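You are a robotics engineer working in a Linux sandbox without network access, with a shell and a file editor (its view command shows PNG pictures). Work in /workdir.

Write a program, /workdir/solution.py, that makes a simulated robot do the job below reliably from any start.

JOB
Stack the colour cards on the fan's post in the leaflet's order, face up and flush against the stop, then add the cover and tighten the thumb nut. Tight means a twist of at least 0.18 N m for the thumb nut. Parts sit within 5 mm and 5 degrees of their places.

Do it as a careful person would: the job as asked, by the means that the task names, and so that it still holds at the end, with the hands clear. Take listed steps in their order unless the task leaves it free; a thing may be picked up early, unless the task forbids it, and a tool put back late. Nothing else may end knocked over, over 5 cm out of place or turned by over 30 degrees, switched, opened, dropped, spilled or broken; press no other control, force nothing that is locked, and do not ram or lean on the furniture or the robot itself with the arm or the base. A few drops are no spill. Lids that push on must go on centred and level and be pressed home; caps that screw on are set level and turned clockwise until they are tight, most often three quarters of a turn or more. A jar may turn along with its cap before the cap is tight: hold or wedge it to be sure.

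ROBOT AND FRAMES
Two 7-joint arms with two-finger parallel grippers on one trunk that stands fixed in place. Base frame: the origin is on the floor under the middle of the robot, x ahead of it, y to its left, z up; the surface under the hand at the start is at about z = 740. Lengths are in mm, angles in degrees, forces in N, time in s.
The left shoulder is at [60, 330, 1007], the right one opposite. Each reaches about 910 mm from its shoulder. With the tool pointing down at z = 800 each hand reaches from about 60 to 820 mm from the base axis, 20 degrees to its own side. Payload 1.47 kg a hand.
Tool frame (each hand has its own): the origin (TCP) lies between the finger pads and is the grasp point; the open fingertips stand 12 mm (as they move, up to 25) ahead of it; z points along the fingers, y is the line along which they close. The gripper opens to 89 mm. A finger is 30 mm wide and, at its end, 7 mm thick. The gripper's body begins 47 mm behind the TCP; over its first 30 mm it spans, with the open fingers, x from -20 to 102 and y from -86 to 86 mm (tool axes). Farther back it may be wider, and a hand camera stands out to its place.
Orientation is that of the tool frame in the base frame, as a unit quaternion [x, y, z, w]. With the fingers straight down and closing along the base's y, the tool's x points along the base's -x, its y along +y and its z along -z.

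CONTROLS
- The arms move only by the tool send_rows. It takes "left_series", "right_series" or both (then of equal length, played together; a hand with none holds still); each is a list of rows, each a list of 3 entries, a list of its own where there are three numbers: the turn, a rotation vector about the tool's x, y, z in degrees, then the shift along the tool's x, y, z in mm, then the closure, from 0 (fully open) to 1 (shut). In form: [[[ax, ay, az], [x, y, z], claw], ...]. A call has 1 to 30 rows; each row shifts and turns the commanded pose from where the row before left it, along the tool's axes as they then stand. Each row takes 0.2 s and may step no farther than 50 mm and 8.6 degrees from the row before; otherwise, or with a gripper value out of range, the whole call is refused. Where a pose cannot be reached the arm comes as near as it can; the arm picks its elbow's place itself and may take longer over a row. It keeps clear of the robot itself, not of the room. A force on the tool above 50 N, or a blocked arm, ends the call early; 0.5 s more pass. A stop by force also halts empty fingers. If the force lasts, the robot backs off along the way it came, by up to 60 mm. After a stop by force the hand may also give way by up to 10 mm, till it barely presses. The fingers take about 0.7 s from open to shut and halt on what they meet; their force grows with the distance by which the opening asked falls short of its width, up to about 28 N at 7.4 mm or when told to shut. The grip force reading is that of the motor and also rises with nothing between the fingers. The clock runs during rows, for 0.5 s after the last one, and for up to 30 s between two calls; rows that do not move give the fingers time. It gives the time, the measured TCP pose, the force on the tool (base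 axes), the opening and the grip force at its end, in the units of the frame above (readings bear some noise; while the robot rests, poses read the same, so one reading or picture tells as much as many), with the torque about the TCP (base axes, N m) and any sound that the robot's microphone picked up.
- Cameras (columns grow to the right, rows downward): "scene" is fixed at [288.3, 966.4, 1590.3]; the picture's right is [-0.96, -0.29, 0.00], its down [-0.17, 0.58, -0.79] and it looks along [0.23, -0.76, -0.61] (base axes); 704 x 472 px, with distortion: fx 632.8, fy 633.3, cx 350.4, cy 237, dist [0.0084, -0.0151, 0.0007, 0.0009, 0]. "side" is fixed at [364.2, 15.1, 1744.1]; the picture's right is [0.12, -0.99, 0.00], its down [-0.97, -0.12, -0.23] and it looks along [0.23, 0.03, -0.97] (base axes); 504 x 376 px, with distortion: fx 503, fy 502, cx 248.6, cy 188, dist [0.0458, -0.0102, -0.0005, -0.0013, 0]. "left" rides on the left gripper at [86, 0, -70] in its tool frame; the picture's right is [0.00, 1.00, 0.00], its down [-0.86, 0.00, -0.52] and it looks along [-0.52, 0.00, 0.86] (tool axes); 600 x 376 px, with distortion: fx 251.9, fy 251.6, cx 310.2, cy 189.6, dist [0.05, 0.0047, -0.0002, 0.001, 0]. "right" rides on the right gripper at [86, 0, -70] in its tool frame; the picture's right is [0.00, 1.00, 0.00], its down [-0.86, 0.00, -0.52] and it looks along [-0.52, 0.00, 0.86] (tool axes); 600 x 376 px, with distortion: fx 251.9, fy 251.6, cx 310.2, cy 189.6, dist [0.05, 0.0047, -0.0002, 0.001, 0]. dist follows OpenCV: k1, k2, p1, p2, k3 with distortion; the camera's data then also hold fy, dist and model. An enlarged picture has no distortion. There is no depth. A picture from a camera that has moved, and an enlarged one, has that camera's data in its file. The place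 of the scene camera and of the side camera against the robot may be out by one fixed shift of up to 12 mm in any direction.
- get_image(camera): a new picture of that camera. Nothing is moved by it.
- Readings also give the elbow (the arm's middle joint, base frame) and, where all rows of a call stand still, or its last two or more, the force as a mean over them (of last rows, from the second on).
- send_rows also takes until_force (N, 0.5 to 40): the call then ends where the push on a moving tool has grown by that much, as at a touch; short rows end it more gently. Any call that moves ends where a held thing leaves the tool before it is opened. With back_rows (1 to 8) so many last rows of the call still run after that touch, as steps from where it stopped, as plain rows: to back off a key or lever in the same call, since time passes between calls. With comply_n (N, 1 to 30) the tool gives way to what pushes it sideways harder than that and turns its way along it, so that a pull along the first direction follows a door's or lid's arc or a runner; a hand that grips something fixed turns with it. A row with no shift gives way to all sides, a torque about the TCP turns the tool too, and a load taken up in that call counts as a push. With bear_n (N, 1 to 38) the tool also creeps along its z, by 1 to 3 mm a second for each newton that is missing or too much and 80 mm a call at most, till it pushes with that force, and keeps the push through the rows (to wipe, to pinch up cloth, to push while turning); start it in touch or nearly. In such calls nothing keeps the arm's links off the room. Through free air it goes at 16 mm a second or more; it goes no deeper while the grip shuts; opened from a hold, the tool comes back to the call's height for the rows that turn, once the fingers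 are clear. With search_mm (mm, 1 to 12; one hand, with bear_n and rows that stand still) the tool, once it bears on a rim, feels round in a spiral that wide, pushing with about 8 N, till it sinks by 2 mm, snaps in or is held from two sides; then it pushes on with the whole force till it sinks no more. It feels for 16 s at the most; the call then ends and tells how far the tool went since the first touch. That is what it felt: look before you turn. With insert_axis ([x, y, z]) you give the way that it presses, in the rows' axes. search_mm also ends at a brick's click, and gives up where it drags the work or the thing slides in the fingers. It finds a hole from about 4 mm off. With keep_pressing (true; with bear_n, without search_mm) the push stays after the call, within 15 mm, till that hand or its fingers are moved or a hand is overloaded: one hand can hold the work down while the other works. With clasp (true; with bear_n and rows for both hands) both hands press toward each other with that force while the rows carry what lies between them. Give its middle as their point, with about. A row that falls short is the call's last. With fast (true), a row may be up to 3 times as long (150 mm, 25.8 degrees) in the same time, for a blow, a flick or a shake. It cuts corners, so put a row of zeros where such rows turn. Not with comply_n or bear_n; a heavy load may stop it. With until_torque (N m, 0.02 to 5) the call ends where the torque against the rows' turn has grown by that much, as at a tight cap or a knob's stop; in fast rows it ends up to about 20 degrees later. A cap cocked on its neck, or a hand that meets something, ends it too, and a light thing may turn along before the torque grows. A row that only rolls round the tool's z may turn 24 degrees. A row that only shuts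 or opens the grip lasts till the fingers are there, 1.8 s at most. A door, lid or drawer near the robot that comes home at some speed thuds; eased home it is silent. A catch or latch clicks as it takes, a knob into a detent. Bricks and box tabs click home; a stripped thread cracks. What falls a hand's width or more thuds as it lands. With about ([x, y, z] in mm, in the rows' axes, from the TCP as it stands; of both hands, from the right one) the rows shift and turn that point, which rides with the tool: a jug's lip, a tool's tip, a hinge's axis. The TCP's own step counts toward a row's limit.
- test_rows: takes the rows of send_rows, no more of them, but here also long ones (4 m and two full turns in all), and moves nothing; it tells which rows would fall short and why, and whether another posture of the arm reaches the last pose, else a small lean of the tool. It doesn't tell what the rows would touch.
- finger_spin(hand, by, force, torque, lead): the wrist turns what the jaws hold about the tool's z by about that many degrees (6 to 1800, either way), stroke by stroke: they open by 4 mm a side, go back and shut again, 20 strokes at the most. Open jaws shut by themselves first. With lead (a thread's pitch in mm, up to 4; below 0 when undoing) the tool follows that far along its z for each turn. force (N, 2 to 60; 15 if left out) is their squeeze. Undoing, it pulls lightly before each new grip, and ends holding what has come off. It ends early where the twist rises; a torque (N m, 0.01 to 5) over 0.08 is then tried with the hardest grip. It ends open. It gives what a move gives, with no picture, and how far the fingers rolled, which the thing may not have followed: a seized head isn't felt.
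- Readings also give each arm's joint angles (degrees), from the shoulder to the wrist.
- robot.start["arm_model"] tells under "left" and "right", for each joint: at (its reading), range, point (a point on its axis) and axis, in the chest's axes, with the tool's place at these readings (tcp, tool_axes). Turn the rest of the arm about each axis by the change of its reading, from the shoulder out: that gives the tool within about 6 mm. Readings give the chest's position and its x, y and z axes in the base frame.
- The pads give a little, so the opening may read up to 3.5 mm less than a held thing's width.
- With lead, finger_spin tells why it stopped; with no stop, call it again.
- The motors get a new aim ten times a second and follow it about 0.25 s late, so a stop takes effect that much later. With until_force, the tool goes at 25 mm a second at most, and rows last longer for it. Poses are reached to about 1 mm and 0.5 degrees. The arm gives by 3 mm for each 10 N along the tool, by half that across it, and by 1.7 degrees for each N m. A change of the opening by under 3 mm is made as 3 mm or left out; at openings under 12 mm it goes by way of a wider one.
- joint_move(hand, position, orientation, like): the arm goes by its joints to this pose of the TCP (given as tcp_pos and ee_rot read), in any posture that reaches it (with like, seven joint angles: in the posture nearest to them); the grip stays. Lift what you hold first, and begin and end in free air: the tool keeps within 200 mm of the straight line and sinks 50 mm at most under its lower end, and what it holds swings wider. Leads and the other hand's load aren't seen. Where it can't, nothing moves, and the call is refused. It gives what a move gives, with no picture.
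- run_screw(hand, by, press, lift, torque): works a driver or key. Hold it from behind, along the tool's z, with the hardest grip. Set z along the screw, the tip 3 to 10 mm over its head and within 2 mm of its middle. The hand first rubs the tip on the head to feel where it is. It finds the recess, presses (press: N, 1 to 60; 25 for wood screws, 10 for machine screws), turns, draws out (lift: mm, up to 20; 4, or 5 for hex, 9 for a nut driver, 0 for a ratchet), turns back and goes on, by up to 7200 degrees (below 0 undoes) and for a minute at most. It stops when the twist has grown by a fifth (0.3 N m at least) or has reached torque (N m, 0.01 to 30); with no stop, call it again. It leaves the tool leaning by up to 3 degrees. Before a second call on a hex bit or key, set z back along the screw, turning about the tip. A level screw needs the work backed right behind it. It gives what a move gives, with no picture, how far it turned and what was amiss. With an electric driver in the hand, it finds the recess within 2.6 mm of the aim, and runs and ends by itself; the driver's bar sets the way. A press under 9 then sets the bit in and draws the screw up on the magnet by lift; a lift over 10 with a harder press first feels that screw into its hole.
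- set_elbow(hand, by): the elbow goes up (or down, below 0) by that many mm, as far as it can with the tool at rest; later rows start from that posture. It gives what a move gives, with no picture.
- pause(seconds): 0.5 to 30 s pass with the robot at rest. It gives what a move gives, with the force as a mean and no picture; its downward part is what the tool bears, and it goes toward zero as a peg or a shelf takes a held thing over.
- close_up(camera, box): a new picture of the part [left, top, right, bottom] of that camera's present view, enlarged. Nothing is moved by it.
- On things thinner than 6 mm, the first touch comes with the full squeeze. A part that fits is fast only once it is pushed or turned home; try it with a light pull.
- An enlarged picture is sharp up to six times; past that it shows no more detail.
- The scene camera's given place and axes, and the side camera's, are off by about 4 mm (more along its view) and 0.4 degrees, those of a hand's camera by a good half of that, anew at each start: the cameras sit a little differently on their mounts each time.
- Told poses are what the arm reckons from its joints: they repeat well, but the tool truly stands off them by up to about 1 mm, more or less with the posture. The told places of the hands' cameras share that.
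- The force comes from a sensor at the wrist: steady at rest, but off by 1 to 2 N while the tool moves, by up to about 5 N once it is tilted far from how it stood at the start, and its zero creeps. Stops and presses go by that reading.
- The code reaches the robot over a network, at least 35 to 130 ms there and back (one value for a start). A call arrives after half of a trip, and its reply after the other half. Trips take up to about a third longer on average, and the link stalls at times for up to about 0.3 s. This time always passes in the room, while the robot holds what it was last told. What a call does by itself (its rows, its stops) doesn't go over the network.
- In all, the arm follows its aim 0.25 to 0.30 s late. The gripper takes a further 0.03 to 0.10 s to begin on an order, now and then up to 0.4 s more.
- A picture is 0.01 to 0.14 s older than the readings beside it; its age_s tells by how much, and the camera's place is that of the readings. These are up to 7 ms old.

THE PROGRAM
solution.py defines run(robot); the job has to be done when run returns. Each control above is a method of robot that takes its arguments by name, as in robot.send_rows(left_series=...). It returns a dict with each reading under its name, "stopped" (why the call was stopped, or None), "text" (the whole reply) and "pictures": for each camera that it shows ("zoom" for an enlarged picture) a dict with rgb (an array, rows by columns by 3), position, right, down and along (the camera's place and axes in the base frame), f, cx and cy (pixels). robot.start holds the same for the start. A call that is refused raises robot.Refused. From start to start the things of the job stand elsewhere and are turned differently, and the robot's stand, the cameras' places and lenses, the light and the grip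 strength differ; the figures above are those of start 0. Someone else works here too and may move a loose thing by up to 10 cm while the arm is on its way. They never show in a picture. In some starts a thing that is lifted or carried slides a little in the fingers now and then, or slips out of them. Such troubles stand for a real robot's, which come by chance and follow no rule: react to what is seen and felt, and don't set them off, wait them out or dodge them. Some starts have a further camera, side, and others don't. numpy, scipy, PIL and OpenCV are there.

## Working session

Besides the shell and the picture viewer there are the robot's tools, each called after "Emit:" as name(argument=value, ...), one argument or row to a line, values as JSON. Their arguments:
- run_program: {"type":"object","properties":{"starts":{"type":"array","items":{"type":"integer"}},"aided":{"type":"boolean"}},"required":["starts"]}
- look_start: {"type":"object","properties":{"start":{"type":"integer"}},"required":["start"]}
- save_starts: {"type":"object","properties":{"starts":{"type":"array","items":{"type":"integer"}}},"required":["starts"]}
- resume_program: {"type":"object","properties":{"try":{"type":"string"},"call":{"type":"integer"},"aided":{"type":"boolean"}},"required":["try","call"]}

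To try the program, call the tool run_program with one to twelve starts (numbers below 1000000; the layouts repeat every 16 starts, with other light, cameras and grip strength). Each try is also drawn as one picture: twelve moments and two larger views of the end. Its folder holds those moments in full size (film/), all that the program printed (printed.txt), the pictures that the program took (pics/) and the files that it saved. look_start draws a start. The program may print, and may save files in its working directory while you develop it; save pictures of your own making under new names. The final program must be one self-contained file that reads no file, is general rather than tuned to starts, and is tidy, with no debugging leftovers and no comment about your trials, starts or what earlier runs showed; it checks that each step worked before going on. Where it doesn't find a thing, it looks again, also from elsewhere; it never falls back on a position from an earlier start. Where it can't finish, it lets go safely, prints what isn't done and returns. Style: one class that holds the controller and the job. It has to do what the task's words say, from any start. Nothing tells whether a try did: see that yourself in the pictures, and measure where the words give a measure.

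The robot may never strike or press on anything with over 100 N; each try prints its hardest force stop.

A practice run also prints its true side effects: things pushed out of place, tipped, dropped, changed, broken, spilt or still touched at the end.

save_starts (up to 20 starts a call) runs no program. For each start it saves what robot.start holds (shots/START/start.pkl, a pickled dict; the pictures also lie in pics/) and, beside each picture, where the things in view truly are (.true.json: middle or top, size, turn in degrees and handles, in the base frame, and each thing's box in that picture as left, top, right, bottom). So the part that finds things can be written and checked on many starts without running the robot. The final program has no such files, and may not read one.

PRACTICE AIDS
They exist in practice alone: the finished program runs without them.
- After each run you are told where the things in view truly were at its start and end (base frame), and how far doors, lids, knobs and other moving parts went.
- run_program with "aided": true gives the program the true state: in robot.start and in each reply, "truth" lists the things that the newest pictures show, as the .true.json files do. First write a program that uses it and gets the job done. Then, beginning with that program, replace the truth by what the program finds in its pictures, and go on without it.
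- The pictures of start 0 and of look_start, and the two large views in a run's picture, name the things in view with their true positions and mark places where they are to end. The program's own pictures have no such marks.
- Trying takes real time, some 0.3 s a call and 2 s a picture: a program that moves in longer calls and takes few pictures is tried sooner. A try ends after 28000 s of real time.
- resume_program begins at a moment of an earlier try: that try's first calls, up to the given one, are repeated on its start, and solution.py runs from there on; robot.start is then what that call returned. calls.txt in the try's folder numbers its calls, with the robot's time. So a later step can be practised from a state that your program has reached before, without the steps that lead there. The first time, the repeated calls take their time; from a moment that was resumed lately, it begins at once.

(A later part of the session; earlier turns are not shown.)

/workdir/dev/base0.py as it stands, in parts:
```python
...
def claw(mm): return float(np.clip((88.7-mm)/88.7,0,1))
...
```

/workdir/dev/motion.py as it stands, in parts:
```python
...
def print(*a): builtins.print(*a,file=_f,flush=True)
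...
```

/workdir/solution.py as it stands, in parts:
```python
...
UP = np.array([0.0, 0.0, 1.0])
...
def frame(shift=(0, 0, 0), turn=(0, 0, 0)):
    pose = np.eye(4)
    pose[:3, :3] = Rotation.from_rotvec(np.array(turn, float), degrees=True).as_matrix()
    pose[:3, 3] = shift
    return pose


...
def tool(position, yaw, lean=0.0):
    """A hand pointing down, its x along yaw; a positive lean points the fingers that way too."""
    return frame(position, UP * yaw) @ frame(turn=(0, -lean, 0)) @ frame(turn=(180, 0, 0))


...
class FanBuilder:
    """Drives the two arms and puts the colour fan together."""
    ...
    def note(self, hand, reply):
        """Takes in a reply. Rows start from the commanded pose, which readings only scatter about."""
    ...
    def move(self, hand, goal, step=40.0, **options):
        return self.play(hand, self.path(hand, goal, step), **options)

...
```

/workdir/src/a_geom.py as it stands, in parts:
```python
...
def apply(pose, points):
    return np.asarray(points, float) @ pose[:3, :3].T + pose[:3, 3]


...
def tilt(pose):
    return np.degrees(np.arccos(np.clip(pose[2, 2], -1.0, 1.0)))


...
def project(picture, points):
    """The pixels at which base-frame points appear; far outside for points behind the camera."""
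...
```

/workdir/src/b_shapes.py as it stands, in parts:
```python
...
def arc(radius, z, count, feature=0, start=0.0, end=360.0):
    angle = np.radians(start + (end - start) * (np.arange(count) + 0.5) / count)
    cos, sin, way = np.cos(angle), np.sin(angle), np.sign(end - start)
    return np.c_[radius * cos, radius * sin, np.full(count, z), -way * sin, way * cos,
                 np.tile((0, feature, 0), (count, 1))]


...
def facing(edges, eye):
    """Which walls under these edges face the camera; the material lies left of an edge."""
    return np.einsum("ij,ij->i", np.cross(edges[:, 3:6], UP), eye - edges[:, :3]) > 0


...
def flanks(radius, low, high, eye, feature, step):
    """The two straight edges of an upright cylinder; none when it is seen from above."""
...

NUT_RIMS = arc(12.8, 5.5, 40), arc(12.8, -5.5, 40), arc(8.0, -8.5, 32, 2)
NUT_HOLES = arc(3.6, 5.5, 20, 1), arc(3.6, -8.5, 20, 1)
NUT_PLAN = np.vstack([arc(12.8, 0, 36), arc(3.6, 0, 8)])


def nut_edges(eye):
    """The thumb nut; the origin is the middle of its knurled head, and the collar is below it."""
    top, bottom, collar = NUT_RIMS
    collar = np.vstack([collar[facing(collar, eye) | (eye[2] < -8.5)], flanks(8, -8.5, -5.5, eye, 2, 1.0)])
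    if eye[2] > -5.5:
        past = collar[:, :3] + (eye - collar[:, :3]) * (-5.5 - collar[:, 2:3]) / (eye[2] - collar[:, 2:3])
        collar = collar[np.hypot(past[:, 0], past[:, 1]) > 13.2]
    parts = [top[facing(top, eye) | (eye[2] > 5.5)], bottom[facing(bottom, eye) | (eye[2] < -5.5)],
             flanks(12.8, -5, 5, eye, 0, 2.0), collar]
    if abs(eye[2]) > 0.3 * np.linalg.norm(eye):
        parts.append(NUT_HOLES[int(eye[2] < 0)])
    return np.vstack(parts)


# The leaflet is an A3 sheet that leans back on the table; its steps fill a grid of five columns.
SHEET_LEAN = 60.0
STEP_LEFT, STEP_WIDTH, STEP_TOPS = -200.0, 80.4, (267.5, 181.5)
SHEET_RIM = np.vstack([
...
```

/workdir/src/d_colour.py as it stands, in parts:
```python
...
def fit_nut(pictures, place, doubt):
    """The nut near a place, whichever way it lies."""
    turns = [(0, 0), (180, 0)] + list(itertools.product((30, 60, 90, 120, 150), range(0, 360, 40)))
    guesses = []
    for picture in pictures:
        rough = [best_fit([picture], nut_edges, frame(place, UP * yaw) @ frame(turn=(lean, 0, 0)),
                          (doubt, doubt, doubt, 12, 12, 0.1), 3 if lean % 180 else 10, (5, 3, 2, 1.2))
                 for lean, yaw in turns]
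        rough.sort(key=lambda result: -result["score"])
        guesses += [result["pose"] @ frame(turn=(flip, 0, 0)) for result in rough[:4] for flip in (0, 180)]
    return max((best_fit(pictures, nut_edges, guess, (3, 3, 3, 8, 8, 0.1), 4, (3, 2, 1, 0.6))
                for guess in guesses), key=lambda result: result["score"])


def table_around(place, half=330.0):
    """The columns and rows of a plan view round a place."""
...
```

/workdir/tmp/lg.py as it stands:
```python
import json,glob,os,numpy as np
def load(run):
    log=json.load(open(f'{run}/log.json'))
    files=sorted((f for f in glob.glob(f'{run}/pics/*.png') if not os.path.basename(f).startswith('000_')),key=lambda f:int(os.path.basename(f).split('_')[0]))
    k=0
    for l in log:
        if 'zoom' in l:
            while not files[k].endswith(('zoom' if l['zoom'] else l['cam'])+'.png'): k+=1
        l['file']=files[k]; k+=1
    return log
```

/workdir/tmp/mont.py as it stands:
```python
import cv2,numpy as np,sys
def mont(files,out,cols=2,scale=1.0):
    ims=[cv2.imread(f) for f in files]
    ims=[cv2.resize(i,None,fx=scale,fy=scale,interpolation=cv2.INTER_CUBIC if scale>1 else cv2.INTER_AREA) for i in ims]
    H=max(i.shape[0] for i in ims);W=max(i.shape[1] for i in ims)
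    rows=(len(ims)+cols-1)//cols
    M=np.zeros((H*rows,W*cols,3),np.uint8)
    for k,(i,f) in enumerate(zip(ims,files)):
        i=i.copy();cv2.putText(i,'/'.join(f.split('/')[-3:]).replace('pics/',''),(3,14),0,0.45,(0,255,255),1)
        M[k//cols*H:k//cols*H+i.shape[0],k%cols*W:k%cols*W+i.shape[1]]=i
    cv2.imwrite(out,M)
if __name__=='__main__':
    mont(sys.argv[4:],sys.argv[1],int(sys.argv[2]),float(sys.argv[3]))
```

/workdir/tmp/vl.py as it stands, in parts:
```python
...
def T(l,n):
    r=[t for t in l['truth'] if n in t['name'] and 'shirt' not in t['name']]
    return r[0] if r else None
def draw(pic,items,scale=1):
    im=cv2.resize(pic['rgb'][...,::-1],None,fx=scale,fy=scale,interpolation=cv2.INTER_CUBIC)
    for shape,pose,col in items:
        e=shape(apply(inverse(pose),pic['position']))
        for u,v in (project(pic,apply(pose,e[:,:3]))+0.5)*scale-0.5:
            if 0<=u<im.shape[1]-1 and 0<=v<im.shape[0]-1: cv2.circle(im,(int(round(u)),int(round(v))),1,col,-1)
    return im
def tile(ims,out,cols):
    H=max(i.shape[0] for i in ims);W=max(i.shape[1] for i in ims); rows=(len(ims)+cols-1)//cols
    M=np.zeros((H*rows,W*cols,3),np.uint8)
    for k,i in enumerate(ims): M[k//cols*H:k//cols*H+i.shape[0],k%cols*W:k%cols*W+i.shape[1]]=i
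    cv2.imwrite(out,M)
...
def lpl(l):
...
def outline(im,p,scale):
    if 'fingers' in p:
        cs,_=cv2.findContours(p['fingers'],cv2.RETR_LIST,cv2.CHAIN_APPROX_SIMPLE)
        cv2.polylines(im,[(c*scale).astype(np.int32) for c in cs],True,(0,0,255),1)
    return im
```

```bash
cd /workdir && cat dev/e6.py; cat dev/e4.py; cat > tmp/exp_elbow.py <<'E'

def run(robot):
    np.set_printoptions(precision=1, suppress=True, linewidth=200)
    b = FanBuilder(robot)
    b.fan = frame((532, -20, 761), UP*90)
    b.claw['left'] = 0.46
    def show(tag):
        s = b.state
        print(tag, 't%.1f' % s['time'], np.array(s['left_tcp_pos']), 'E', np.array(s['left_elbow']), 'J', np.array(s['left_joint angles']), s['stopped'])
    show('start')
    b.move('left', tool(b.aim['left'][:3, 3], 90)); show('untilt')
    r = robot.set_elbow(hand='left', by=200); b.note('left', r); show('set_elbow'); print(r['text'][:300])
    for k in range(4):
        b.move('left', tool(b.aim['left'][:3, 3] + (np.array([430, 300, 960]) - b.aim['left'][:3, 3]) / (4 - k), 90)); show('go')
    r = robot.set_elbow(hand='left', by=200); b.note('left', r); show('set_elbow'); print(r['text'][:300])
    for k in range(2):
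        b.move('left', tool((500, -50, 860), 90)); show('work')
        b.move('left', tool((500, -50, 860), -90)); show('yaw')
        b.move('left', tool((500, -50, 860), 90)); show('yaw back')
        b.move('left', tool((500, -50, 860), 90) @ frame(turn=(30, 0, 0))); show('roll')
        b.move('left', tool((500, -50, 860), 90)); show('unroll')
        b.move('left', tool((500, -50, 860), 90) @ frame(turn=(-30, 0, 0))); show('roll-')
        b.move('left', tool((500, -50, 860), 90)); show('unroll')
        r = robot.set_elbow(hand='left', by=200); b.note('left', r); show('set_elbow')
        b.move('left', tool((430, 300, 960), 90)); show('park')
E
cat src/*.py tmp/exp_elbow.py > solution.py
```

```text
def run(robot):
    m=M(robot); s=m.state
    for k in s:
        if 'joint' in k or 'elbow' in k or 'tcp' in k: print(k,s[k])
    print([l for l in s['text'].split('\n') if not l.startswith(('left_','right_','chest','truth'))])
    print(robot.test_rows(right_series=[[[0,0,0],[10,0,20],0.6]])['text'])
    m.pic('scene','x')
def run(robot):
    b=B(robot); h='right'
    r=robot.finger_spin(hand=h,by=1080,force=15,torque=0.25,lead=1.0); b.show('spin',h,r); print(r['stopped']); print({k:v for k,v in r.items() if not k.startswith(('left','text','truth'))})
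    b.pic(h); b.tr('nut','back','cover')
    r=robot.finger_spin(hand=h,by=360,force=15,torque=0.25,lead=1.0); b.show('spin',h,r); print(r['stopped'])
    b.pic(h); b.tr('nut','back','cover')
    b.grip(h,10)
    r=b.send(h,[([0,0,2],[0,0,0])]*15,until_torque=0.25); print(r['stopped'])
    b.send(h,[([0,0,0],[0,0,0])]*3)
    b.pic(h); b.tr('nut','back','cover')
    b.grip(h,50)
    b.go(h,b.cmd[h][0]+[0,0,60])
    b.pic(h); b.tr('nut','back','cover')
```

Emit:
resume_program(
  try="014_start11",
  call=188,
)

```text
start 11: the program ran to its end; ended at 352 s after 28 calls; force stops 0; side effects: none; picture: runs/015_start11/film.png
truly, at the start (base frame, mm): blue colour card middle [504.0, -305.0, 763.0], turned -90.0 degrees; teal colour card middle [576.0, 145.0, 763.0], turned -90.0 degrees; green colour card middle [648.0, -305.0, 763.0], turned -90.0 degrees; yellow colour card middle [432.0, 145.0, 763.0], turned -90.0 degrees; orange colour card middle [648.0, 145.0, 763.0], turned -90.0 degrees; red colour card middle [576.0, -305.0, 763.0], turned -90.0 degrees; pink colour card middle [504.0, 145.0, 763.0], turned -90.0 degrees; grey colour card middle [432.0, -305.0, 763.0], turned -90.0 degrees; fan cover middle [635.0, -80.0, 763.0], turned -90.0 degrees; thumb nut middle [460.0, -103.0, 759.0], turned -93.0 degrees; fan back middle [530.0, -80.0, 779.0], turned -90.0 degrees; colour fan board middle [540.0, -80.0, 750.0], turned -90.0 degrees; grey t-shirt middle [502.0, 448.0, 781.0], its own corners (two of the hem, then the upper outer ends) [[634.0, 447.0, 743.0], [487.0, 424.0, 742.0], [599.0, 553.0, 741.0], [588.0, 382.0, 741.0]], the middle of its top edge [373.0, 473.0, 747.0], 13% lying open
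truly, at the end (base frame, mm): blue colour card middle [533.0, -80.0, 763.0], turned -88.0 degrees; teal colour card middle [533.0, -80.0, 767.0], turned -88.0 degrees; green colour card middle [532.0, -81.0, 771.0], turned -89.0 degrees; yellow colour card middle [492.0, -16.0, 762.0], turned -90.0 degrees; orange colour card middle [648.0, 145.0, 763.0], turned -90.0 degrees; red colour card middle [576.0, -305.0, 763.0], turned -90.0 degrees; pink colour card middle [504.0, 146.0, 763.0], turned -90.0 degrees; grey colour card middle [432.0, -305.0, 763.0], turned -90.0 degrees; fan cover middle [635.0, -80.0, 763.0], turned -90.0 degrees; thumb nut middle [460.0, -103.0, 759.0], turned -93.0 degrees; grey t-shirt middle [502.0, 448.0, 781.0], its own corners (two of the hem, then the upper outer ends) [[634.0, 447.0, 743.0], [487.0, 424.0, 742.0], [599.0, 553.0, 741.0], [588.0, 382.0, 741.0]], the middle of its top edge [373.0, 473.0, 747.0], 13% lying open; fan back middle [530.0, -80.0, 779.0], turned -90.0 degrees; colour fan board middle [540.0, -80.0, 750.0], turned -90.0 degrees
 113.6] None
go t303.6 [430.6 300.3 960.1] E [  29.   414.8 1291. ] J [ 48.4 -24.3 -39.6 136.3 -17.   63.8 109.1] None
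set_elbow t304.6 [431.  300.3 959.9] E [  26.1  394.1 1295.9] J [ 39.4 -21.7 -31.7 136.4 -12.7  62.9 105.5] None
time: 304.6
left_tcp_pos: [431.0, 300.3, 959.9]
left_ee_rot: [0.706, 0.708, 0.001, -0.001]
left_contact_force: [0.2, 0.0, -0.3]
left_moment: [0.0, 0.02, 0.0]
left_opening: 48.1
left_grip_force: 0.1
left_joint angles: [39.4, -21.7, -31.7, 136.4, -12.7, 62.9, 105.5]
left_elbow: [26.1, 394.1, 1295.9]
l
work t309.5 [498.5 -50.4 860.6] E [ 178.2  189.9 1242. ] J [ 54.4  28.1 -15.8  98.3   9.1  54.8 124.8] None
yaw t315.6 [498.9 -50.7 860.7] E [ 215.  233. 1241.] J [ 27.6  28.2  15.7  98.1  -9.   54.9 -43.3] None
yaw back t320.6 [498.8 -50.5 860.6] E [ 178.1  191.1 1242. ] J [ 53.9  27.9 -15.4  98.6   9.1  54.4 124.8] None
roll t322.1 [499.6 -50.5 859.8] E [ 270.9  173.1 1145. ] J [ 38.3  52.2  -8.2  57.2  21.6  97.3 119.2] None
unroll t323.6 [499.9 -50.3 860.9] E [ 178.9  190.1 1240.9] J [ 53.9  28.3 -15.5  97.8   9.1  55.2 124.8] None
roll- t325.0 [500.2 -49.9 860.1] E [ 120.9  190.1 1261.8] J [ 77.7  22.  -34.8 120.5 -25.2  21.9 159.2] None
unroll t326.6 [499.2 -50.6 860.4] E [ 179.9  191.1 1240.9] J [ 53.5  28.2 -14.9  98.    8.7  55.  125.3] None
set_elbow t327.5 [499.6 -50.  859.8] E [ 179.9  191.1 1240.9] J [ 53.5  28.2 -15.   98.    8.7  54.9 125.3] None
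park t330.1 [429.8 300.  960. ] E [  23.9  392.9 1296. ] J [ 38.7 -21.9 -31.2 136.6 -12.3  62.8 105.1] None
work t332.7 [499.5 -50.9 859.6] E [ 177.9  187.2 1240.1] J [ 54.9  28.7 -16.6  97.6   9.6  55.3 124.8] None
yaw t337.7 [500.2 -49.7 860.1] E [ 215.1  232.1 1241. ] J [ 28.1  28.2  15.   98.   -9.   54.9 -43.4] None
yaw back t342.7 [499.7 -50.3 859.6] E [ 177.9  187.9 1241. ] J [ 54.9  28.4 -16.6  98.    9.7  54.9 124.7] None
roll t344.2 [500.  -50.4 859.7] E [ 270.9  172.  1145.8] J [ 38.7  52.2  -9.1  57.3  22.4  97.3 119. ] None
unroll t345.6 [500.3 -49.4 859.7] E [ 177.9  188.1 1240. ] J [ 54.9  28.5 -16.7  97.9   9.7  55.1 124.6] None
roll- t347.2 [499.6 -49.7 859.9] E [ 119.1  189.  1262.2] J [ 78.9  22.2 -35.9 120.6 -23.9  22.  158.2] None
unroll t348.7 [499.4 -50.6 860.1] E [ 179.1  189.2 1240.9] J [ 54.4  28.3 -15.9  98.    9.3  54.9 124.8] None
set_elbow t349.6 [499.5 -50.4 859.9] E [ 179.1  189.2 1240.9] J [ 54.4  28.3 -16.   98.1   9.3  54.8 124.8] None
park t352.2 [429.6 299.8 959. ] E [  25.   396.1 1294.9] J [ 39.8 -22.1 -32.1 136.8 -12.8  62.7 105.4] None
```

```bash
cd /workdir && grep -v "^left_\|^time\|^l$" runs/015_start11/printed.txt | head -12 | cut -c1-200
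```

```text
start t297.1 [477.4   4.2 852.1] E [  92.   205.9 1275.9] J [ 94.8  18.3 -54.4 133.4 -27.2  14.7 160.2] None
untilt t298.6 [477.1   3.4 851.8] E [ 148.2  207.  1263.1] J [ 63.5  21.2 -27.6 112.2  12.8  49.3 119.5] None
set_elbow t299.5 [477.6   3.8 851.9] E [ 148.2  207.  1263.1] J [ 63.5  21.2 -27.6 112.2  12.8  49.3 119.5] None
le
go t300.5 [465.4  78.  879. ] E [ 126.2  263.1 1289.8] J [ 62.4   8.9 -31.4 123.1   6.2  49.3 117.5] None
go t301.6 [453.8 152.  906. ] E [  98.9  323.  1302. ] J [ 59.   -3.4 -34.3 130.8  -2.4  52.  116.3] None
go t302.6 [442.  226.  933.4] E [  64.   375.1 1301. ] J [ 52.9 -14.7 -35.9 135.2 -10.2  57.1 113.6] None
go t303.6 [430.6 300.3 960.1] E [  29.   414.8 1291. ] J [ 48.4 -24.3 -39.6 136.3 -17.   63.8 109.1] None
set_elbow t304.6 [431.  300.3 959.9] E [  26.1  394.1 1295.9] J [ 39.4 -21.7 -31.7 136.4 -12.7  62.9 105.5] None
work t309.5 [498.5 -50.4 860.6] E [ 178.2  189.9 1242. ] J [ 54.4  28.1 -15.8  98.3   9.1  54.8 124.8] None
yaw t315.6 [498.9 -50.7 860.7] E [ 215.  233. 1241.] J [ 27.6  28.2  15.7  98.1  -9.   54.9 -43.3] None
yaw back t320.6 [498.8 -50.5 860.6] E [ 178.1  191.1 1242. ] J [ 53.9  27.9 -15.4  98.6   9.1  54.4 124.8] None
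```

```bash
cd /workdir && cat > tmp/n1.py <<'E'
from vl import *
rows=[]
for run in sorted(glob.glob('/workdir/runs/01[234]_*')):
    try: L=load(run)
    except Exception as e: print(run,e); continue
    for i,l in enumerate(L):
        if l.get('zoom') and l['tag'] in('find_nut','measure_nut','nut_in_hand','centre_on_nut'):
            t=T(l,'nut')
            if t: rows.append((run,i,l['tag'],t['centre'],t.get('tilt'),l['file']))
import collections
print(collections.Counter((r[2],round((r[4] or 0)/30)*30) for r in rows))
ups=[r for r in rows if (r[4] or 0)>150]
for r in ups: print(r[:5])
ims=[cv2.imread(r[5]) for r in ups[:8]]+[cv2.imread(r[5]) for r in rows if '014_start9' in r[0] or '014_start1/' in r[5] if (r[4] or 0)<10][:4]
print([i.shape for i in ims])
tile([cv2.resize(i[:, i.shape[1]//2-i.shape[0]//2:i.shape[1]//2+i.shape[0]//2],(330,330)) for i in ims],'/workdir/tmp/o.png',4)
E
cd tmp && python3 n1.py
```

```text
Counter({('find_nut', 180): 101, ('centre_on_nut', 0): 67, ('measure_nut', 0): 60, ('find_nut', 0): 27, ('nut_in_hand', 0): 17, ('find_nut', 90): 12, ('measure_nut', 180): 6, ('measure_nut', 90): 4, ('measure_nut', 30): 2, ('nut_in_hand', 180): 2, ('centre_on_nut', 180): 2, ('find_nut', 30): 1})
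('/workdir/runs/014_start11', 116, 'find_nut', [477.0, -86.0, 759.0], 180)
('/workdir/runs/014_start11', 117, 'measure_nut', [477.0, -86.0, 759.0], 180)
('/workdir/runs/014_start11', 118, 'measure_nut', [477.0, -86.0, 759.0], 180)
('/workdir/runs/014_start11', 119, 'nut_in_hand', [532.0, -62.0, 827.0], 180)
('/workdir/runs/014_start11', 121, 'centre_on_nut', [531.0, -19.0, 803.0], 180)
('/workdir/runs/014_start11', 123, 'find_nut', [531.0, -19.0, 803.0], 180)
('/workdir/runs/014_start11', 124, 'find_nut', [531.0, -19.0, 803.0], 180)
('/workdir/runs/014_start11', 125, 'find_nut', [531.0, -19.0, 803.0], 180)
('/workdir/runs/014_start11', 126, 'find_nut', [531.0, -19.0, 803.0], 180)
('/workdir/runs/014_start11', 128, 'find_nut', [531.0, -19.0, 803.0], 180)
('/workdir/runs/014_start11', 129, 'find_nut', [531.0, -19.0, 803.0], 180)
('/workdir/runs/014_start11', 130, 'find_nut', [531.0, -19.0, 803.0], 180)
('/workdir/runs/014_start11', 131, 'find_nut', [531.0, -19.0, 803.0], 180)
('/workdir/runs/014_start11', 132, 'measure_nut', [531.0, -19.0, 803.0], 180)
('/workdir/runs/014_start11', 133, 'measure_nut', [531.0, -19.0, 803.0], 180)
('/workdir/runs/014_start11', 135, 'find_nut', [531.0, -19.0, 803.0], 180)
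('/workdir/runs/014_start11', 137, 'find_nut', [531.0, -19.0, 803.0], 180)
('/workdir/runs/014_start11', 138, 'find_nut', [531.0, -19.0, 803.0], 180)
('/workdir/runs/014_start11', 139, 'find_nut', [531.0, -19.0, 803.0], 180)
('/workdir/runs/014_start11', 140, 'find_nut', [531.0, -19.0, 803.0], 180)
('/workdir/runs/014_start11', 142, 'find_nut', [531.0, -19.0, 803.0], 180)
('/workdir/runs/014_start11', 143, 'find_nut', [531.0, -19.0, 803.0], 180)
('/workdir/runs/014_start11', 145, 'find_nut', [531.0, -19.0, 803.0], 180)
('/workdir/runs/014_start11', 147, 'find_nut', [531.0, -19.0, 803.0], 180)
('/workdir/runs/014_start11', 149, 'find_nut', [531.0, -19.0, 803.0], 180)
('/workdir/runs/014_start11', 150, 'find_nut', [531.0, -19.0, 803.0], 180)
('/workdir/runs/014_start11', 151, 'find_nut', [531.0, -19.0, 803.0], 180)
('/workdir/runs/014_start11', 152, 'find_nut', [531.0, -19.0, 803.0], 180)
('/workdir/runs/014_start11', 154, 'find_nut', [531.0, -19.0, 803.0], 180)
('/workdir/runs/014_start11', 156, 'find_nut', [531.0, -19.0, 803.0], 180)
('/workdir/runs/014_start11', 158, 'find_nut', [531.0, -19.0, 803.0], 180)
('/workdir/runs/014_start11', 159, 'find_nut', [531.0, -19.0, 803.0], 180)
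('/workdir/runs/014_start11', 160, 'find_nut', [531.0, -19.0, 803.0], 180)
('/workdir/runs/014_start11', 161, 'find_nut', [531.0, -19.0, 803.0], 180)
('/workdir/runs/014_start11', 162, 'find_nut', [531.0, -19.0, 803.0], 180)
('/workdir/runs/014_start11', 164, 'find_nut', [531.0, -19.0, 803.0], 180)
('/workdir/runs/014_start11', 165, 'find_nut', [531.0, -19.0, 803.0], 180)
('/workdir/runs/014_start11', 166, 'find_nut', [531.0, -19.0, 803.0], 180)
('/workdir/runs/014_start11', 167, 'find_nut', [531.0, -19.0, 803.0], 180)
('/workdir/runs/014_start11', 168, 'find_nut', [531.0, -19.0, 803.0], 180)
('/workdir/runs/014_start11', 170, 'find_nut', [531.0, -19.0, 803.0], 180)
('/workdir/runs/014_start11', 171, 'find_nut', [531.0, -19.0, 803.0], 180)
('/workdir/runs/014_start11', 172, 'find_nut', [531.0, -19.0, 803.0], 180)
('/workdir/runs/014_start11', 173, 'find_nut', [531.0, -19.0, 803.0], 180)
('/workdir/runs/014_start11', 174, 'find_nut', [531.0, -19.0, 803.0], 180)
('/workdir/runs/014_start11', 176, 'find_nut', [531.0, -19.0, 803.0], 180)
('/workdir/runs/014_start11', 177, 'find_nut', [531.0, -19.0, 803.0], 180)
('/workdir/runs/014_start11', 178, 'find_nut', [531.0, -19.0, 803.0], 180)
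('/workdir/runs/014_start11', 179, 'find_nut', [531.0, -19.0, 803.0], 180)
('/workdir/runs/014_start11', 180, 'find_nut', [531.0, -19.0, 803.0], 180)
('/workdir/runs/014_start11', 182, 'find_nut', [531.0, -19.0, 803.0], 180)
('/workdir/runs/014_start11', 184, 'find_nut', [531.0, -19.0, 803.0], 180)
('/workdir/runs/014_start11', 187, 'find_nut', [531.0, -19.0, 803.0], 180)
('/workdir/runs/014_start9', 96, 'find_nut', [457.0, -45.0, 759.0], 180)
('/workdir/runs/014_start9', 97, 'measure_nut', [457.0, -45.0, 759.0], 180)
('/workdir/runs/014_start9', 98, 'measure_nut', [457.0, -45.0, 759.0], 180)
('/workdir/runs/014_start9', 99, 'nut_in_hand', [581.0, 38.0, 828.0], 180)
('/workdir/runs/014_start9', 101, 'centre_on_nut', [581.0, 79.0, 803.0], 180)
('/workdir/runs/014_start9', 103, 'find_nut', [581.0, 79.0, 803.0], 180)
('/workdir/runs/014_start9', 104, 'find_nut', [581.0, 79.0, 803.0], 180)
('/workdir/runs/014_start9', 106, 'find_nut', [581.0, 79.0, 803.0], 180)
('/workdir/runs/014_start9', 107, 'find_nut', [581.0, 79.0, 803.0], 180)
('/workdir/runs/014_start9', 108, 'find_nut', [581.0, 79.0, 803.0], 180)
('/workdir/runs/014_start9', 110, 'find_nut', [581.0, 79.0, 803.0], 180)
('/workdir/runs/014_start9', 111, 'find_nut', [581.0, 79.0, 803.0], 180)
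('/workdir/runs/014_start9', 112, 'find_nut', [581.0, 79.0, 803.0], 180)
('/workdir/runs/014_start9', 113, 'find_nut', [581.0, 79.0, 803.0], 180)
('/workdir/runs/014_start9', 114, 'find_nut', [581.0, 79.0, 803.0], 180)
('/workdir/runs/014_start9', 116, 'find_nut', [581.0, 79.0, 803.0], 180)
('/workdir/runs/014_start9', 118, 'find_nut', [581.0, 79.0, 803.0], 180)
('/workdir/runs/014_start9', 119, 'find_nut', [581.0, 79.0, 803.0], 180)
('/workdir/runs/014_start9', 120, 'find_nut', [581.0, 79.0, 803.0], 180)
('/workdir/runs/014_start9', 122, 'find_nut', [581.0, 79.0, 803.0], 180)
('/workdir/runs/014_start9', 123, 'find_nut', [581.0, 79.0, 803.0], 180)
('/workdir/runs/014_start9', 124, 'find_nut', [581.0, 79.0, 803.0], 180)
('/workdir/runs/014_start9', 125, 'find_nut', [581.0, 79.0, 803.0], 180)
('/workdir/runs/014_start9', 127, 'find_nut', [581.0, 79.0, 803.0], 180)
('/workdir/runs/014_start9', 128, 'find_nut', [581.0, 79.0, 803.0], 180)
('/workdir/runs/014_start9', 129, 'find_nut', [581.0, 79.0, 803.0], 180)
('/workdir/runs/014_start9', 130, 'find_nut', [581.0, 79.0, 803.0], 180)
('/workdir/runs/014_start9', 132, 'find_nut', [581.0, 79.0, 803.0], 180)
('/workdir/runs/014_start9', 134, 'find_nut', [581.0, 79.0, 803.0], 180)
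('/workdir/runs/014_start9', 135, 'find_nut', [581.0, 79.0, 803.0], 180)
('/workdir/runs/014_start9', 136, 'find_nut', [581.0, 79.0, 803.0], 180)
('/workdir/runs/014_start9', 137, 'find_nut', [581.0, 79.0, 803.0], 180)
('/workdir/runs/014_start9', 138, 'find_nut', [581.0, 79.0, 803.0], 180)
('/workdir/runs/014_start9', 140, 'find_nut', [581.0, 79.0, 803.0], 180)
('/workdir/runs/014_start9', 141, 'find_nut', [581.0, 79.0, 803.0], 180)
('/workdir/runs/014_start9', 142, 'find_nut', [581.0, 79.0, 803.0], 180)
('/workdir/runs/014_start9', 143, 'find_nut', [581.0, 79.0, 803.0], 180)
('/workdir/runs/014_start9', 144, 'find_nut', [581.0, 79.0, 803.0], 180)
('/workdir/runs/014_start9', 146, 'find_nut', [581.0, 79.0, 803.0], 180)
('/workdir/runs/014_start9', 147, 'find_nut', [581.0, 79.0, 803.0], 180)
('/workdir/runs/014_start9', 148, 'find_nut', [581.0, 79.0, 803.0], 180)
('/workdir/runs/014_start9', 149, 'find_nut', [581.0, 79.0, 803.0], 180)
('/workdir/runs/014_start9', 150, 'find_nut', [581.0, 79.0, 803.0], 180)
('/workdir/runs/014_start9', 152, 'find_nut', [581.0, 79.0, 803.0], 180)
('/workdir/runs/014_start9', 153, 'find_nut', [581.0, 79.0, 803.0], 180)
('/workdir/runs/014_start9', 154, 'find_nut', [581.0, 79.0, 803.0], 180)
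('/workdir/runs/014_start9', 155, 'find_nut', [581.0, 79.0, 803.0], 180)
('/workdir/runs/014_start9', 156, 'find_nut', [581.0, 79.0, 803.0], 180)
('/workdir/runs/014_start9', 158, 'find_nut', [581.0, 79.0, 803.0], 180)
('/workdir/runs/014_start9', 159, 'find_nut', [581.0, 79.0, 803.0], 180)
('/workdir/runs/014_start9', 160, 'find_nut', [581.0, 79.0, 803.0], 180)
('/workdir/runs/014_start9', 161, 'find_nut', [581.0, 79.0, 803.0], 180)
('/workdir/runs/014_start9', 163, 'find_nut', [581.0, 79.0, 803.0], 180)
('/workdir/runs/014_start9', 164, 'find_nut', [581.0, 79.0, 803.0], 180)
('/workdir/runs/014_start9', 166, 'find_nut', [581.0, 79.0, 803.0], 180)
('/workdir/runs/014_start9', 167, 'find_nut', [581.0, 79.0, 803.0], 180)
('/workdir/runs/014_start9', 168, 'find_nut', [581.0, 79.0, 803.0], 180)
('/workdir/runs/014_start9', 169, 'find_nut', [581.0, 79.0, 803.0], 180)
[(377, 600, 3), (377, 600, 3), (377, 600, 3), (377, 600, 3), (377, 600, 3), (377, 600, 3), (377, 600, 3), (377, 600, 3), (377, 600, 3), (377, 600, 3), (377, 600, 3), (377, 600, 3)]
```

View /workdir/tmp/o.png

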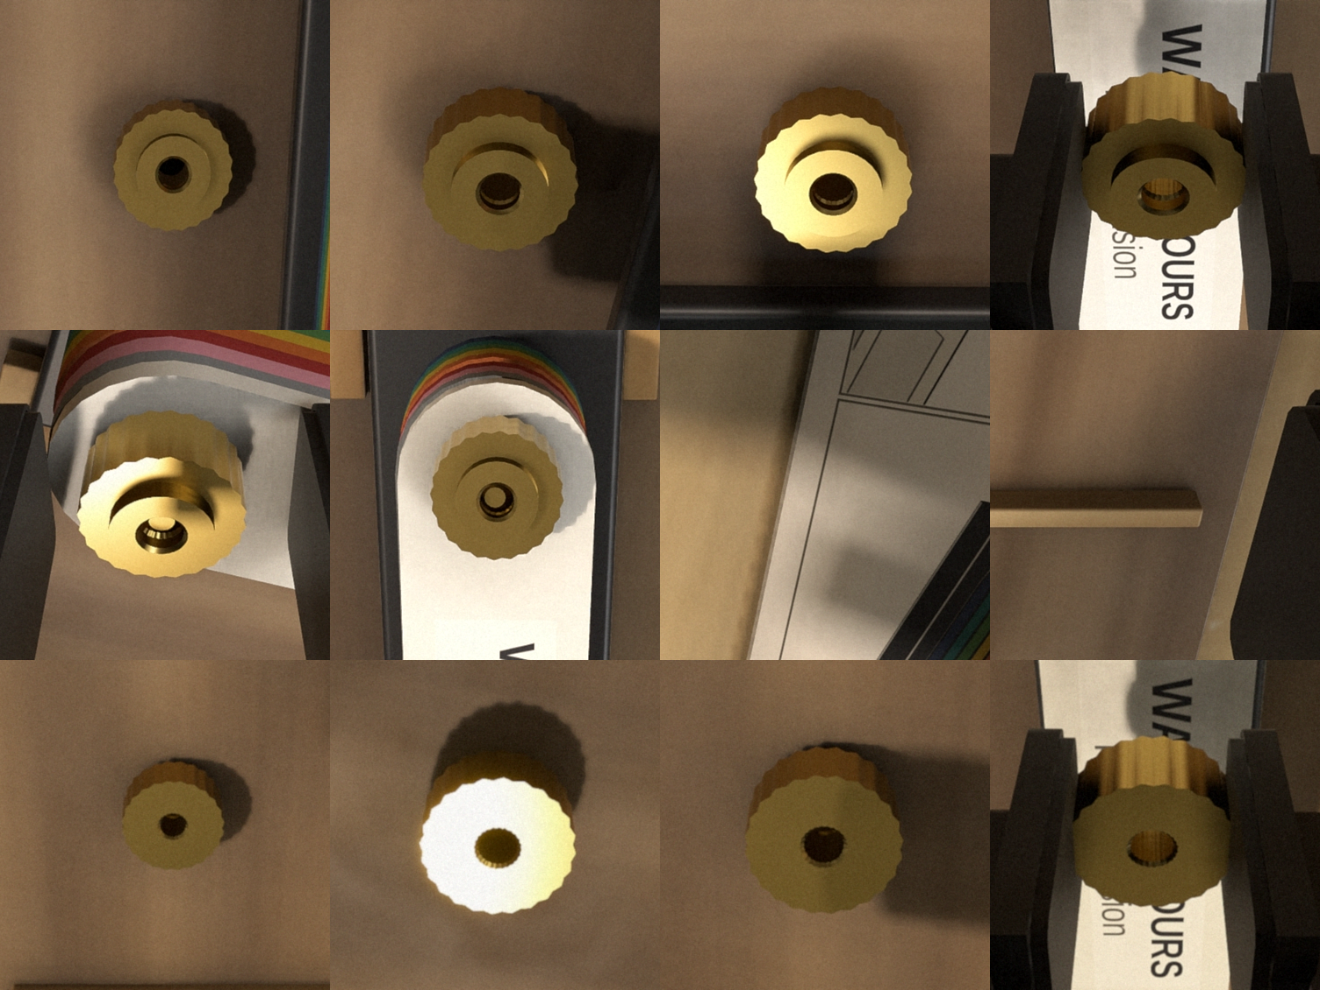

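```bash
cd /workdir && python3 - <<'E'
import re
p='src/b_shapes.py'; s=open(p).read()
a=s.index('NUT_RIMS ='); b=s.index('# The leaflet is an A3')
s=s[:a]+'''NUT_RIMS = arc(12.8, 5.5, 40), arc(12.8, -5.5, 40)
NUT_COLLAR = np.vstack([arc(8.0, -8.5, 32, 2), arc(8.0, -5.5, 32, 2)])
NUT_HOLES = arc(3.6, 5.5, 20, 1), arc(3.6, -8.5, 20, 1)
NUT_PLAN = np.vstack([arc(12.8, 0, 36), arc(3.6, 0, 8)])


def nut_edges(eye):
    """The thumb nut; the origin is the middle of its knurled head, and the collar is below it."""
    top, bottom = NUT_RIMS
    collar = np.vstack([NUT_COLLAR[facing(NUT_COLLAR, eye)], flanks(8, -8.5, -5.5, eye, 2, 1.0)])
    if eye[2] > -5.5:
        points = collar[:, :3]
        past = points + (eye - points) * (-5.5 - points[:, 2:]) / (eye[2] - points[:, 2:])
        collar = collar[np.hypot(past[:, 0], past[:, 1]) > 13.2]
    parts = [top[facing(top, eye) | (eye[2] > 5.5)], bottom[facing(bottom, eye) | (eye[2] < -5.5)],
             flanks(12.8, -5, 5, eye, 0, 2.0), collar]
    if abs(eye[2]) > 0.3 * np.linalg.norm(eye):
        parts.append(NUT_HOLES[int(eye[2] < 0)])
    return np.vstack(parts)


'''+s[b:]
open(p,'w').write(s)
p='src/d_colour.py'; s=open(p).read()
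s=s.replace('''                for guess in guesses), key=lambda result: result["score"])


def table_around''','''                for guess in guesses), key=lambda result: result["score"] + 0.12 * result["support"][2])


def table_around''')
open(p,'w').write(s)
E
cat > tmp/n2.py <<'E'
from vl import *
from multiprocessing import Pool
jobs=[]
for run in sorted(glob.glob('/workdir/runs/01[234]_*')):
    L=load(run); i=0
    for i,l in enumerate(L):
        t=T(l,'nut')
        if not l.get('zoom') or not t: continue
        if l['tag']=='measure_nut' and i+1<len(L) and L[i+1]['tag']=='measure_nut' and L[i-1]['tag']!='measure_nut':
            jobs.append((run,i,[l,L[i+1]],t,3))
        if l['tag']=='find_nut':
            p=lpl(l); px=project(p,t['centre'])
            if np.linalg.norm(px-[300,188])<70: jobs.append((run,i,[l],t,6))
def f(j):
    run,i,ls,t,d=j
    pics=[lpl(l) for l in ls]
    if any(np.linalg.norm(project(p,t['centre'])-[300,188])>120 for p in pics): return None
    r=fit_nut(pics,np.array(t['centre'])+[1.5,-1.5,2],d)
    c=apply(r['pose'],(0,0,-1.5))
    return '%s %d n%d true t%s | t%.0f s%.2f %s err %s'%(run[-11:],i,len(ls),t.get('tilt'),tilt(r['pose']),r['score'],r['support'][:3],c-t['centre']), abs(tilt(r['pose'])-(t.get('tilt') or 0))>8 or r['score']<0.76 or (t.get('tilt') or 0)>10
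if __name__=='__main__':
    t0=time.time()
    with Pool(2) as P: res=[r for r in P.map(f,jobs) if r]
    print(len(res),time.time()-t0)
    for s,flag in res:
        if flag: print(s)
E
cd tmp && OMP_NUM_THREADS=1 timeout 560 python3 n2.py
```

```text
95 97.05609965324402
012_start14 84 n1 true t90 | t90 s0.88 [0.91 0.   0.82] err [0.37 1.04 2.15]
012_start14 90 n1 true t90 | t90 s0.83 [0.85 0.   0.77] err [ 1.28 -0.03  2.71]
012_start14 91 n2 true t90 | t91 s0.88 [0.88 0.85 0.96] err [0.25 0.   0.76]
/013_start0 71 n1 true t0 | t173 s0.93 [0.97 0.85 0.  ] err [ 0.48 -0.56  3.3 ]
013_start13 78 n2 true t0 | t5 s0.69 [0.64 0.85 0.  ] err [ 1.03  0.52 -2.02]
/013_start3 71 n1 true t33 | t33 s0.86 [0.97 0.5  0.  ] err [-0.09  0.03  0.57]
/013_start3 72 n2 true t33 | t33 s0.84 [0.89 0.68 0.  ] err [-0.78  0.29 -0.57]
014_start11 116 n1 true t180 | t179 s0.90 [0.98 0.55 0.98] err [0.09 0.   0.18]
014_start11 117 n2 true t180 | t179 s0.69 [0.65 0.7  0.76] err [ 0.78 -0.15  0.7 ]
014_start11 123 n1 true t180 | t179 s0.86 [0.93 0.6  0.87] err [ 1.21 -1.38 -1.07]
014_start11 128 n1 true t180 | t180 s0.86 [0.95 0.47 0.89] err [-0.41 -1.4  -0.8 ]
014_start11 135 n1 true t180 | t180 s0.89 [1.   0.5  0.91] err [ 0.61 -0.9  -0.45]
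014_start11 137 n1 true t180 | t180 s0.86 [0.9  0.65 0.9 ] err [-0.2  -0.67 -0.73]
014_start11 145 n1 true t180 | t179 s0.90 [1.   0.5  0.93] err [ 0.4  -0.74 -0.84]
014_start11 147 n1 true t180 | t180 s0.88 [1.   0.45 0.91] err [ 0.51 -0.29 -1.82]
014_start11 154 n1 true t180 | t180 s0.93 [1.   0.69 0.91] err [ 0.93 -1.47  0.14]
014_start11 156 n1 true t180 | t179 s0.87 [0.95 0.45 0.93] err [ 0.78 -0.25 -0.2 ]
014_start11 158 n1 true t180 | t180 s0.89 [1.   0.89 0.68] err [ 1.11 -0.61  0.21]
014_start11 164 n1 true t180 | t180 s0.90 [1.   0.6  0.89] err [-0.66 -0.64  0.51]
014_start11 170 n1 true t180 | t180 s0.89 [0.96 0.52 0.97] err [ 0.92 -1.28  0.47]
014_start11 176 n1 true t180 | t180 s0.89 [1.   0.86 0.73] err [ 1.21 -0.51  0.81]
014_start11 182 n1 true t180 | t173 s0.90 [0.93 0.75 1.  ] err [ 1.12 -1.4  -1.84]
014_start11 184 n1 true t180 | t180 s0.92 [0.99 0.6  0.96] err [-0.57 -0.04 -0.62]
014_start11 187 n1 true t180 | t172 s0.92 [0.94 0.9  0.9 ] err [ 0.39 -1.59 -2.48]
014_start13 93 n2 true t0 | t3 s0.69 [0.67 0.76 0.  ] err [ 1.44  0.47 -1.52]
014_start13 97 n2 true t0 | t6 s0.63 [0.6  0.76 0.  ] err [ 1.03  0.13 -0.31]
014_start14 94 n1 true t90 | t90 s0.90 [0.96 0.   0.79] err [0.66 1.37 2.32]
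014_start14 100 n1 true t90 | t90 s0.83 [0.86 0.   0.76] err [ 0.7  -0.09  1.97]
014_start14 101 n2 true t90 | t141 s0.44 [0.47 0.47 0.39] err [0.49 0.26 2.09]
/014_start2 85 n1 true t0 | t13 s0.89 [0.88 0.9  0.  ] err [-1.   -0.67 -3.14]
/014_start9 82 n1 true t0 | t14 s0.93 [0.95 0.9  0.  ] err [-1.07  0.03 -0.54]
/014_start9 96 n1 true t180 | t179 s0.89 [0.96 0.7  0.88] err [1.08 0.73 0.56]
/014_start9 97 n2 true t180 | t180 s0.88 [0.95 0.62 0.91] err [-0.36 -1.14  1.2 ]
/014_start9 103 n1 true t180 | t179 s0.87 [0.93 0.6  0.9 ] err [-0.51 -1.77 -0.52]
/014_start9 106 n1 true t180 | t180 s0.90 [0.98 0.55 0.95] err [-1.14 -1.12  0.75]
/014_start9 116 n1 true t180 | t180 s0.88 [0.99 0.45 0.91] err [-0.48 -1.23  0.31]
/014_start9 118 n1 true t180 | t180 s0.88 [0.94 0.65 0.9 ] err [-0.51  0.37 -0.92]
/014_start9 127 n1 true t180 | t180 s0.92 [1.   0.75 0.86] err [-1.67  0.72  1.63]
/014_start9 132 n1 true t180 | t179 s0.87 [0.94 0.5  0.94] err [-0.93  0.53 -1.19]
/014_start9 134 n1 true t180 | t179 s0.87 [0.97 0.6  0.86] err [-1.37 -1.22  0.13]
/014_start9 135 n1 true t180 | t179 s0.86 [0.92 0.7  0.85] err [-1.46 -1.26  0.12]
/014_start9 140 n1 true t180 | t180 s0.88 [0.96 0.5  0.94] err [-1.55 -0.76  0.61]
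/014_start9 146 n1 true t180 | t180 s0.89 [0.99 0.42 0.98] err [-0.82  0.94  0.87]
/014_start9 152 n1 true t180 | t180 s0.87 [0.97 0.95 0.64] err [-0.91 -0.95  1.16]
/014_start9 158 n1 true t180 | t180 s0.85 [0.97 0.5  0.82] err [0.13 2.08 0.08]
/014_start9 163 n1 true t180 | t180 s0.93 [0.96 0.7  0.99] err [-0.86 -0.22  0.61]
/014_start9 166 n1 true t180 | t180 s0.88 [0.96 0.5  0.93] err [-0.48  2.51  1.7 ]
```

```bash
cd /workdir && grep -n "#10[0-9] \|measure_nut\|find_nut\|lay_nut\|DROP 9" runs/014_start14/out.txt | cut -c1-220 | tail -32; cat > tmp/n3.py <<'E'
from vl import *
ims=[]
for run,idx in (('014_start14',101),('014_start13',97),('014_start11',117)):
    L=load('/workdir/runs/'+run); pics=[lpl(l) for l in L[idx:idx+2]]; t=T(L[idx],'nut'); print(t['centre'],T(L[idx+1],'nut')['centre'])
    r=fit_nut(pics,np.array(t['centre'])+[1.5,-1.5,2],3)
    for p in pics:
        s=fit_nut([p],np.array(t['centre'])+[1.5,-1.5,2],3); print(run,s['score'],s['pose'][:3,3],tilt(s['pose']))
        ims.append(outline(draw(p,[(nut_edges,r['pose'],(0,255,0))]),p,1)[:,110:490])
tile(ims,'/workdir/tmp/o.png',3)
E
cd tmp && python3 n3.py
```

```text
408: find_nut [] t=593
421:  #100 left zoom
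423: find_nut -> None nut<476.9 -10.2 757.2 h79.8 t89.7> gap -48.2 TRUE nut [477.0, -13.0, 752.0] y-100.0 t90
425:  #101 left zoom
426:  #102 left zoom
428: measure_nut[left <470.1 -9.0 775.5 h169.8 t180.0>] -> True nut<475.9 -12.8 752.2 h80.1 t90.5> gap -53.3 TRUE nut [477.0, -13.0, 752.0] y-100.0 t90
430: lay_nut [left <-6.6 0.8 18.4 h90.2 t89.6>] t=631
432: lay_nut -> None nut<544.7 18.4 764.2 h-135.3 t0.0> gap -41.3 TRUE nut [539.0, 25.0, 759.0] y-23.0 t0
433: find_nut [] t=643
434:  #103 left
435:  #104 left zoom
437: find_nut -> None nut<539.5 24.0 760.0 h40.0 t0.4> gap -45.4 TRUE nut [539.0, 25.0, 759.0] y-23.0 t0
439:  #105 left zoom
440:  #106 left zoom
442: measure_nut[left <539.5 24.0 779.3 h90.0 t180.0>] -> True nut<539.5 25.0 760.4 h-160.1 t0.2> gap -45.1 TRUE nut [539.0, 25.0, 759.0] y-23.0 t0
445:   #107 left zoom
448:   #108 left zoom
456:  #109 left zoom
[477.0, -13.0, 752.0] [477.0, -13.0, 752.0]
014_start14 0.47517647162492116 [480.49 -17.   755.52] 64.98766538675265
014_start14 0.6014084187472635 [476.69 -12.7  752.4 ] 141.85865563821972
[490.0, -94.0, 759.0] [490.0, -94.0, 759.0]
014_start13 0.9885183009266146 [489.29 -94.77 758.63] 0.7744279336902993
014_start13 0.8977148859545784 [491.11 -94.56 758.79] 0.9440179276397297
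[477.0, -86.0, 759.0] [477.0, -86.0, 759.0]
014_start11 0.9339432710237924 [477.88 -86.51 757.93] 179.680800541976
014_start11 0.8973904035620492 [477.54 -85.75 757.54] 179.7611153680003
```

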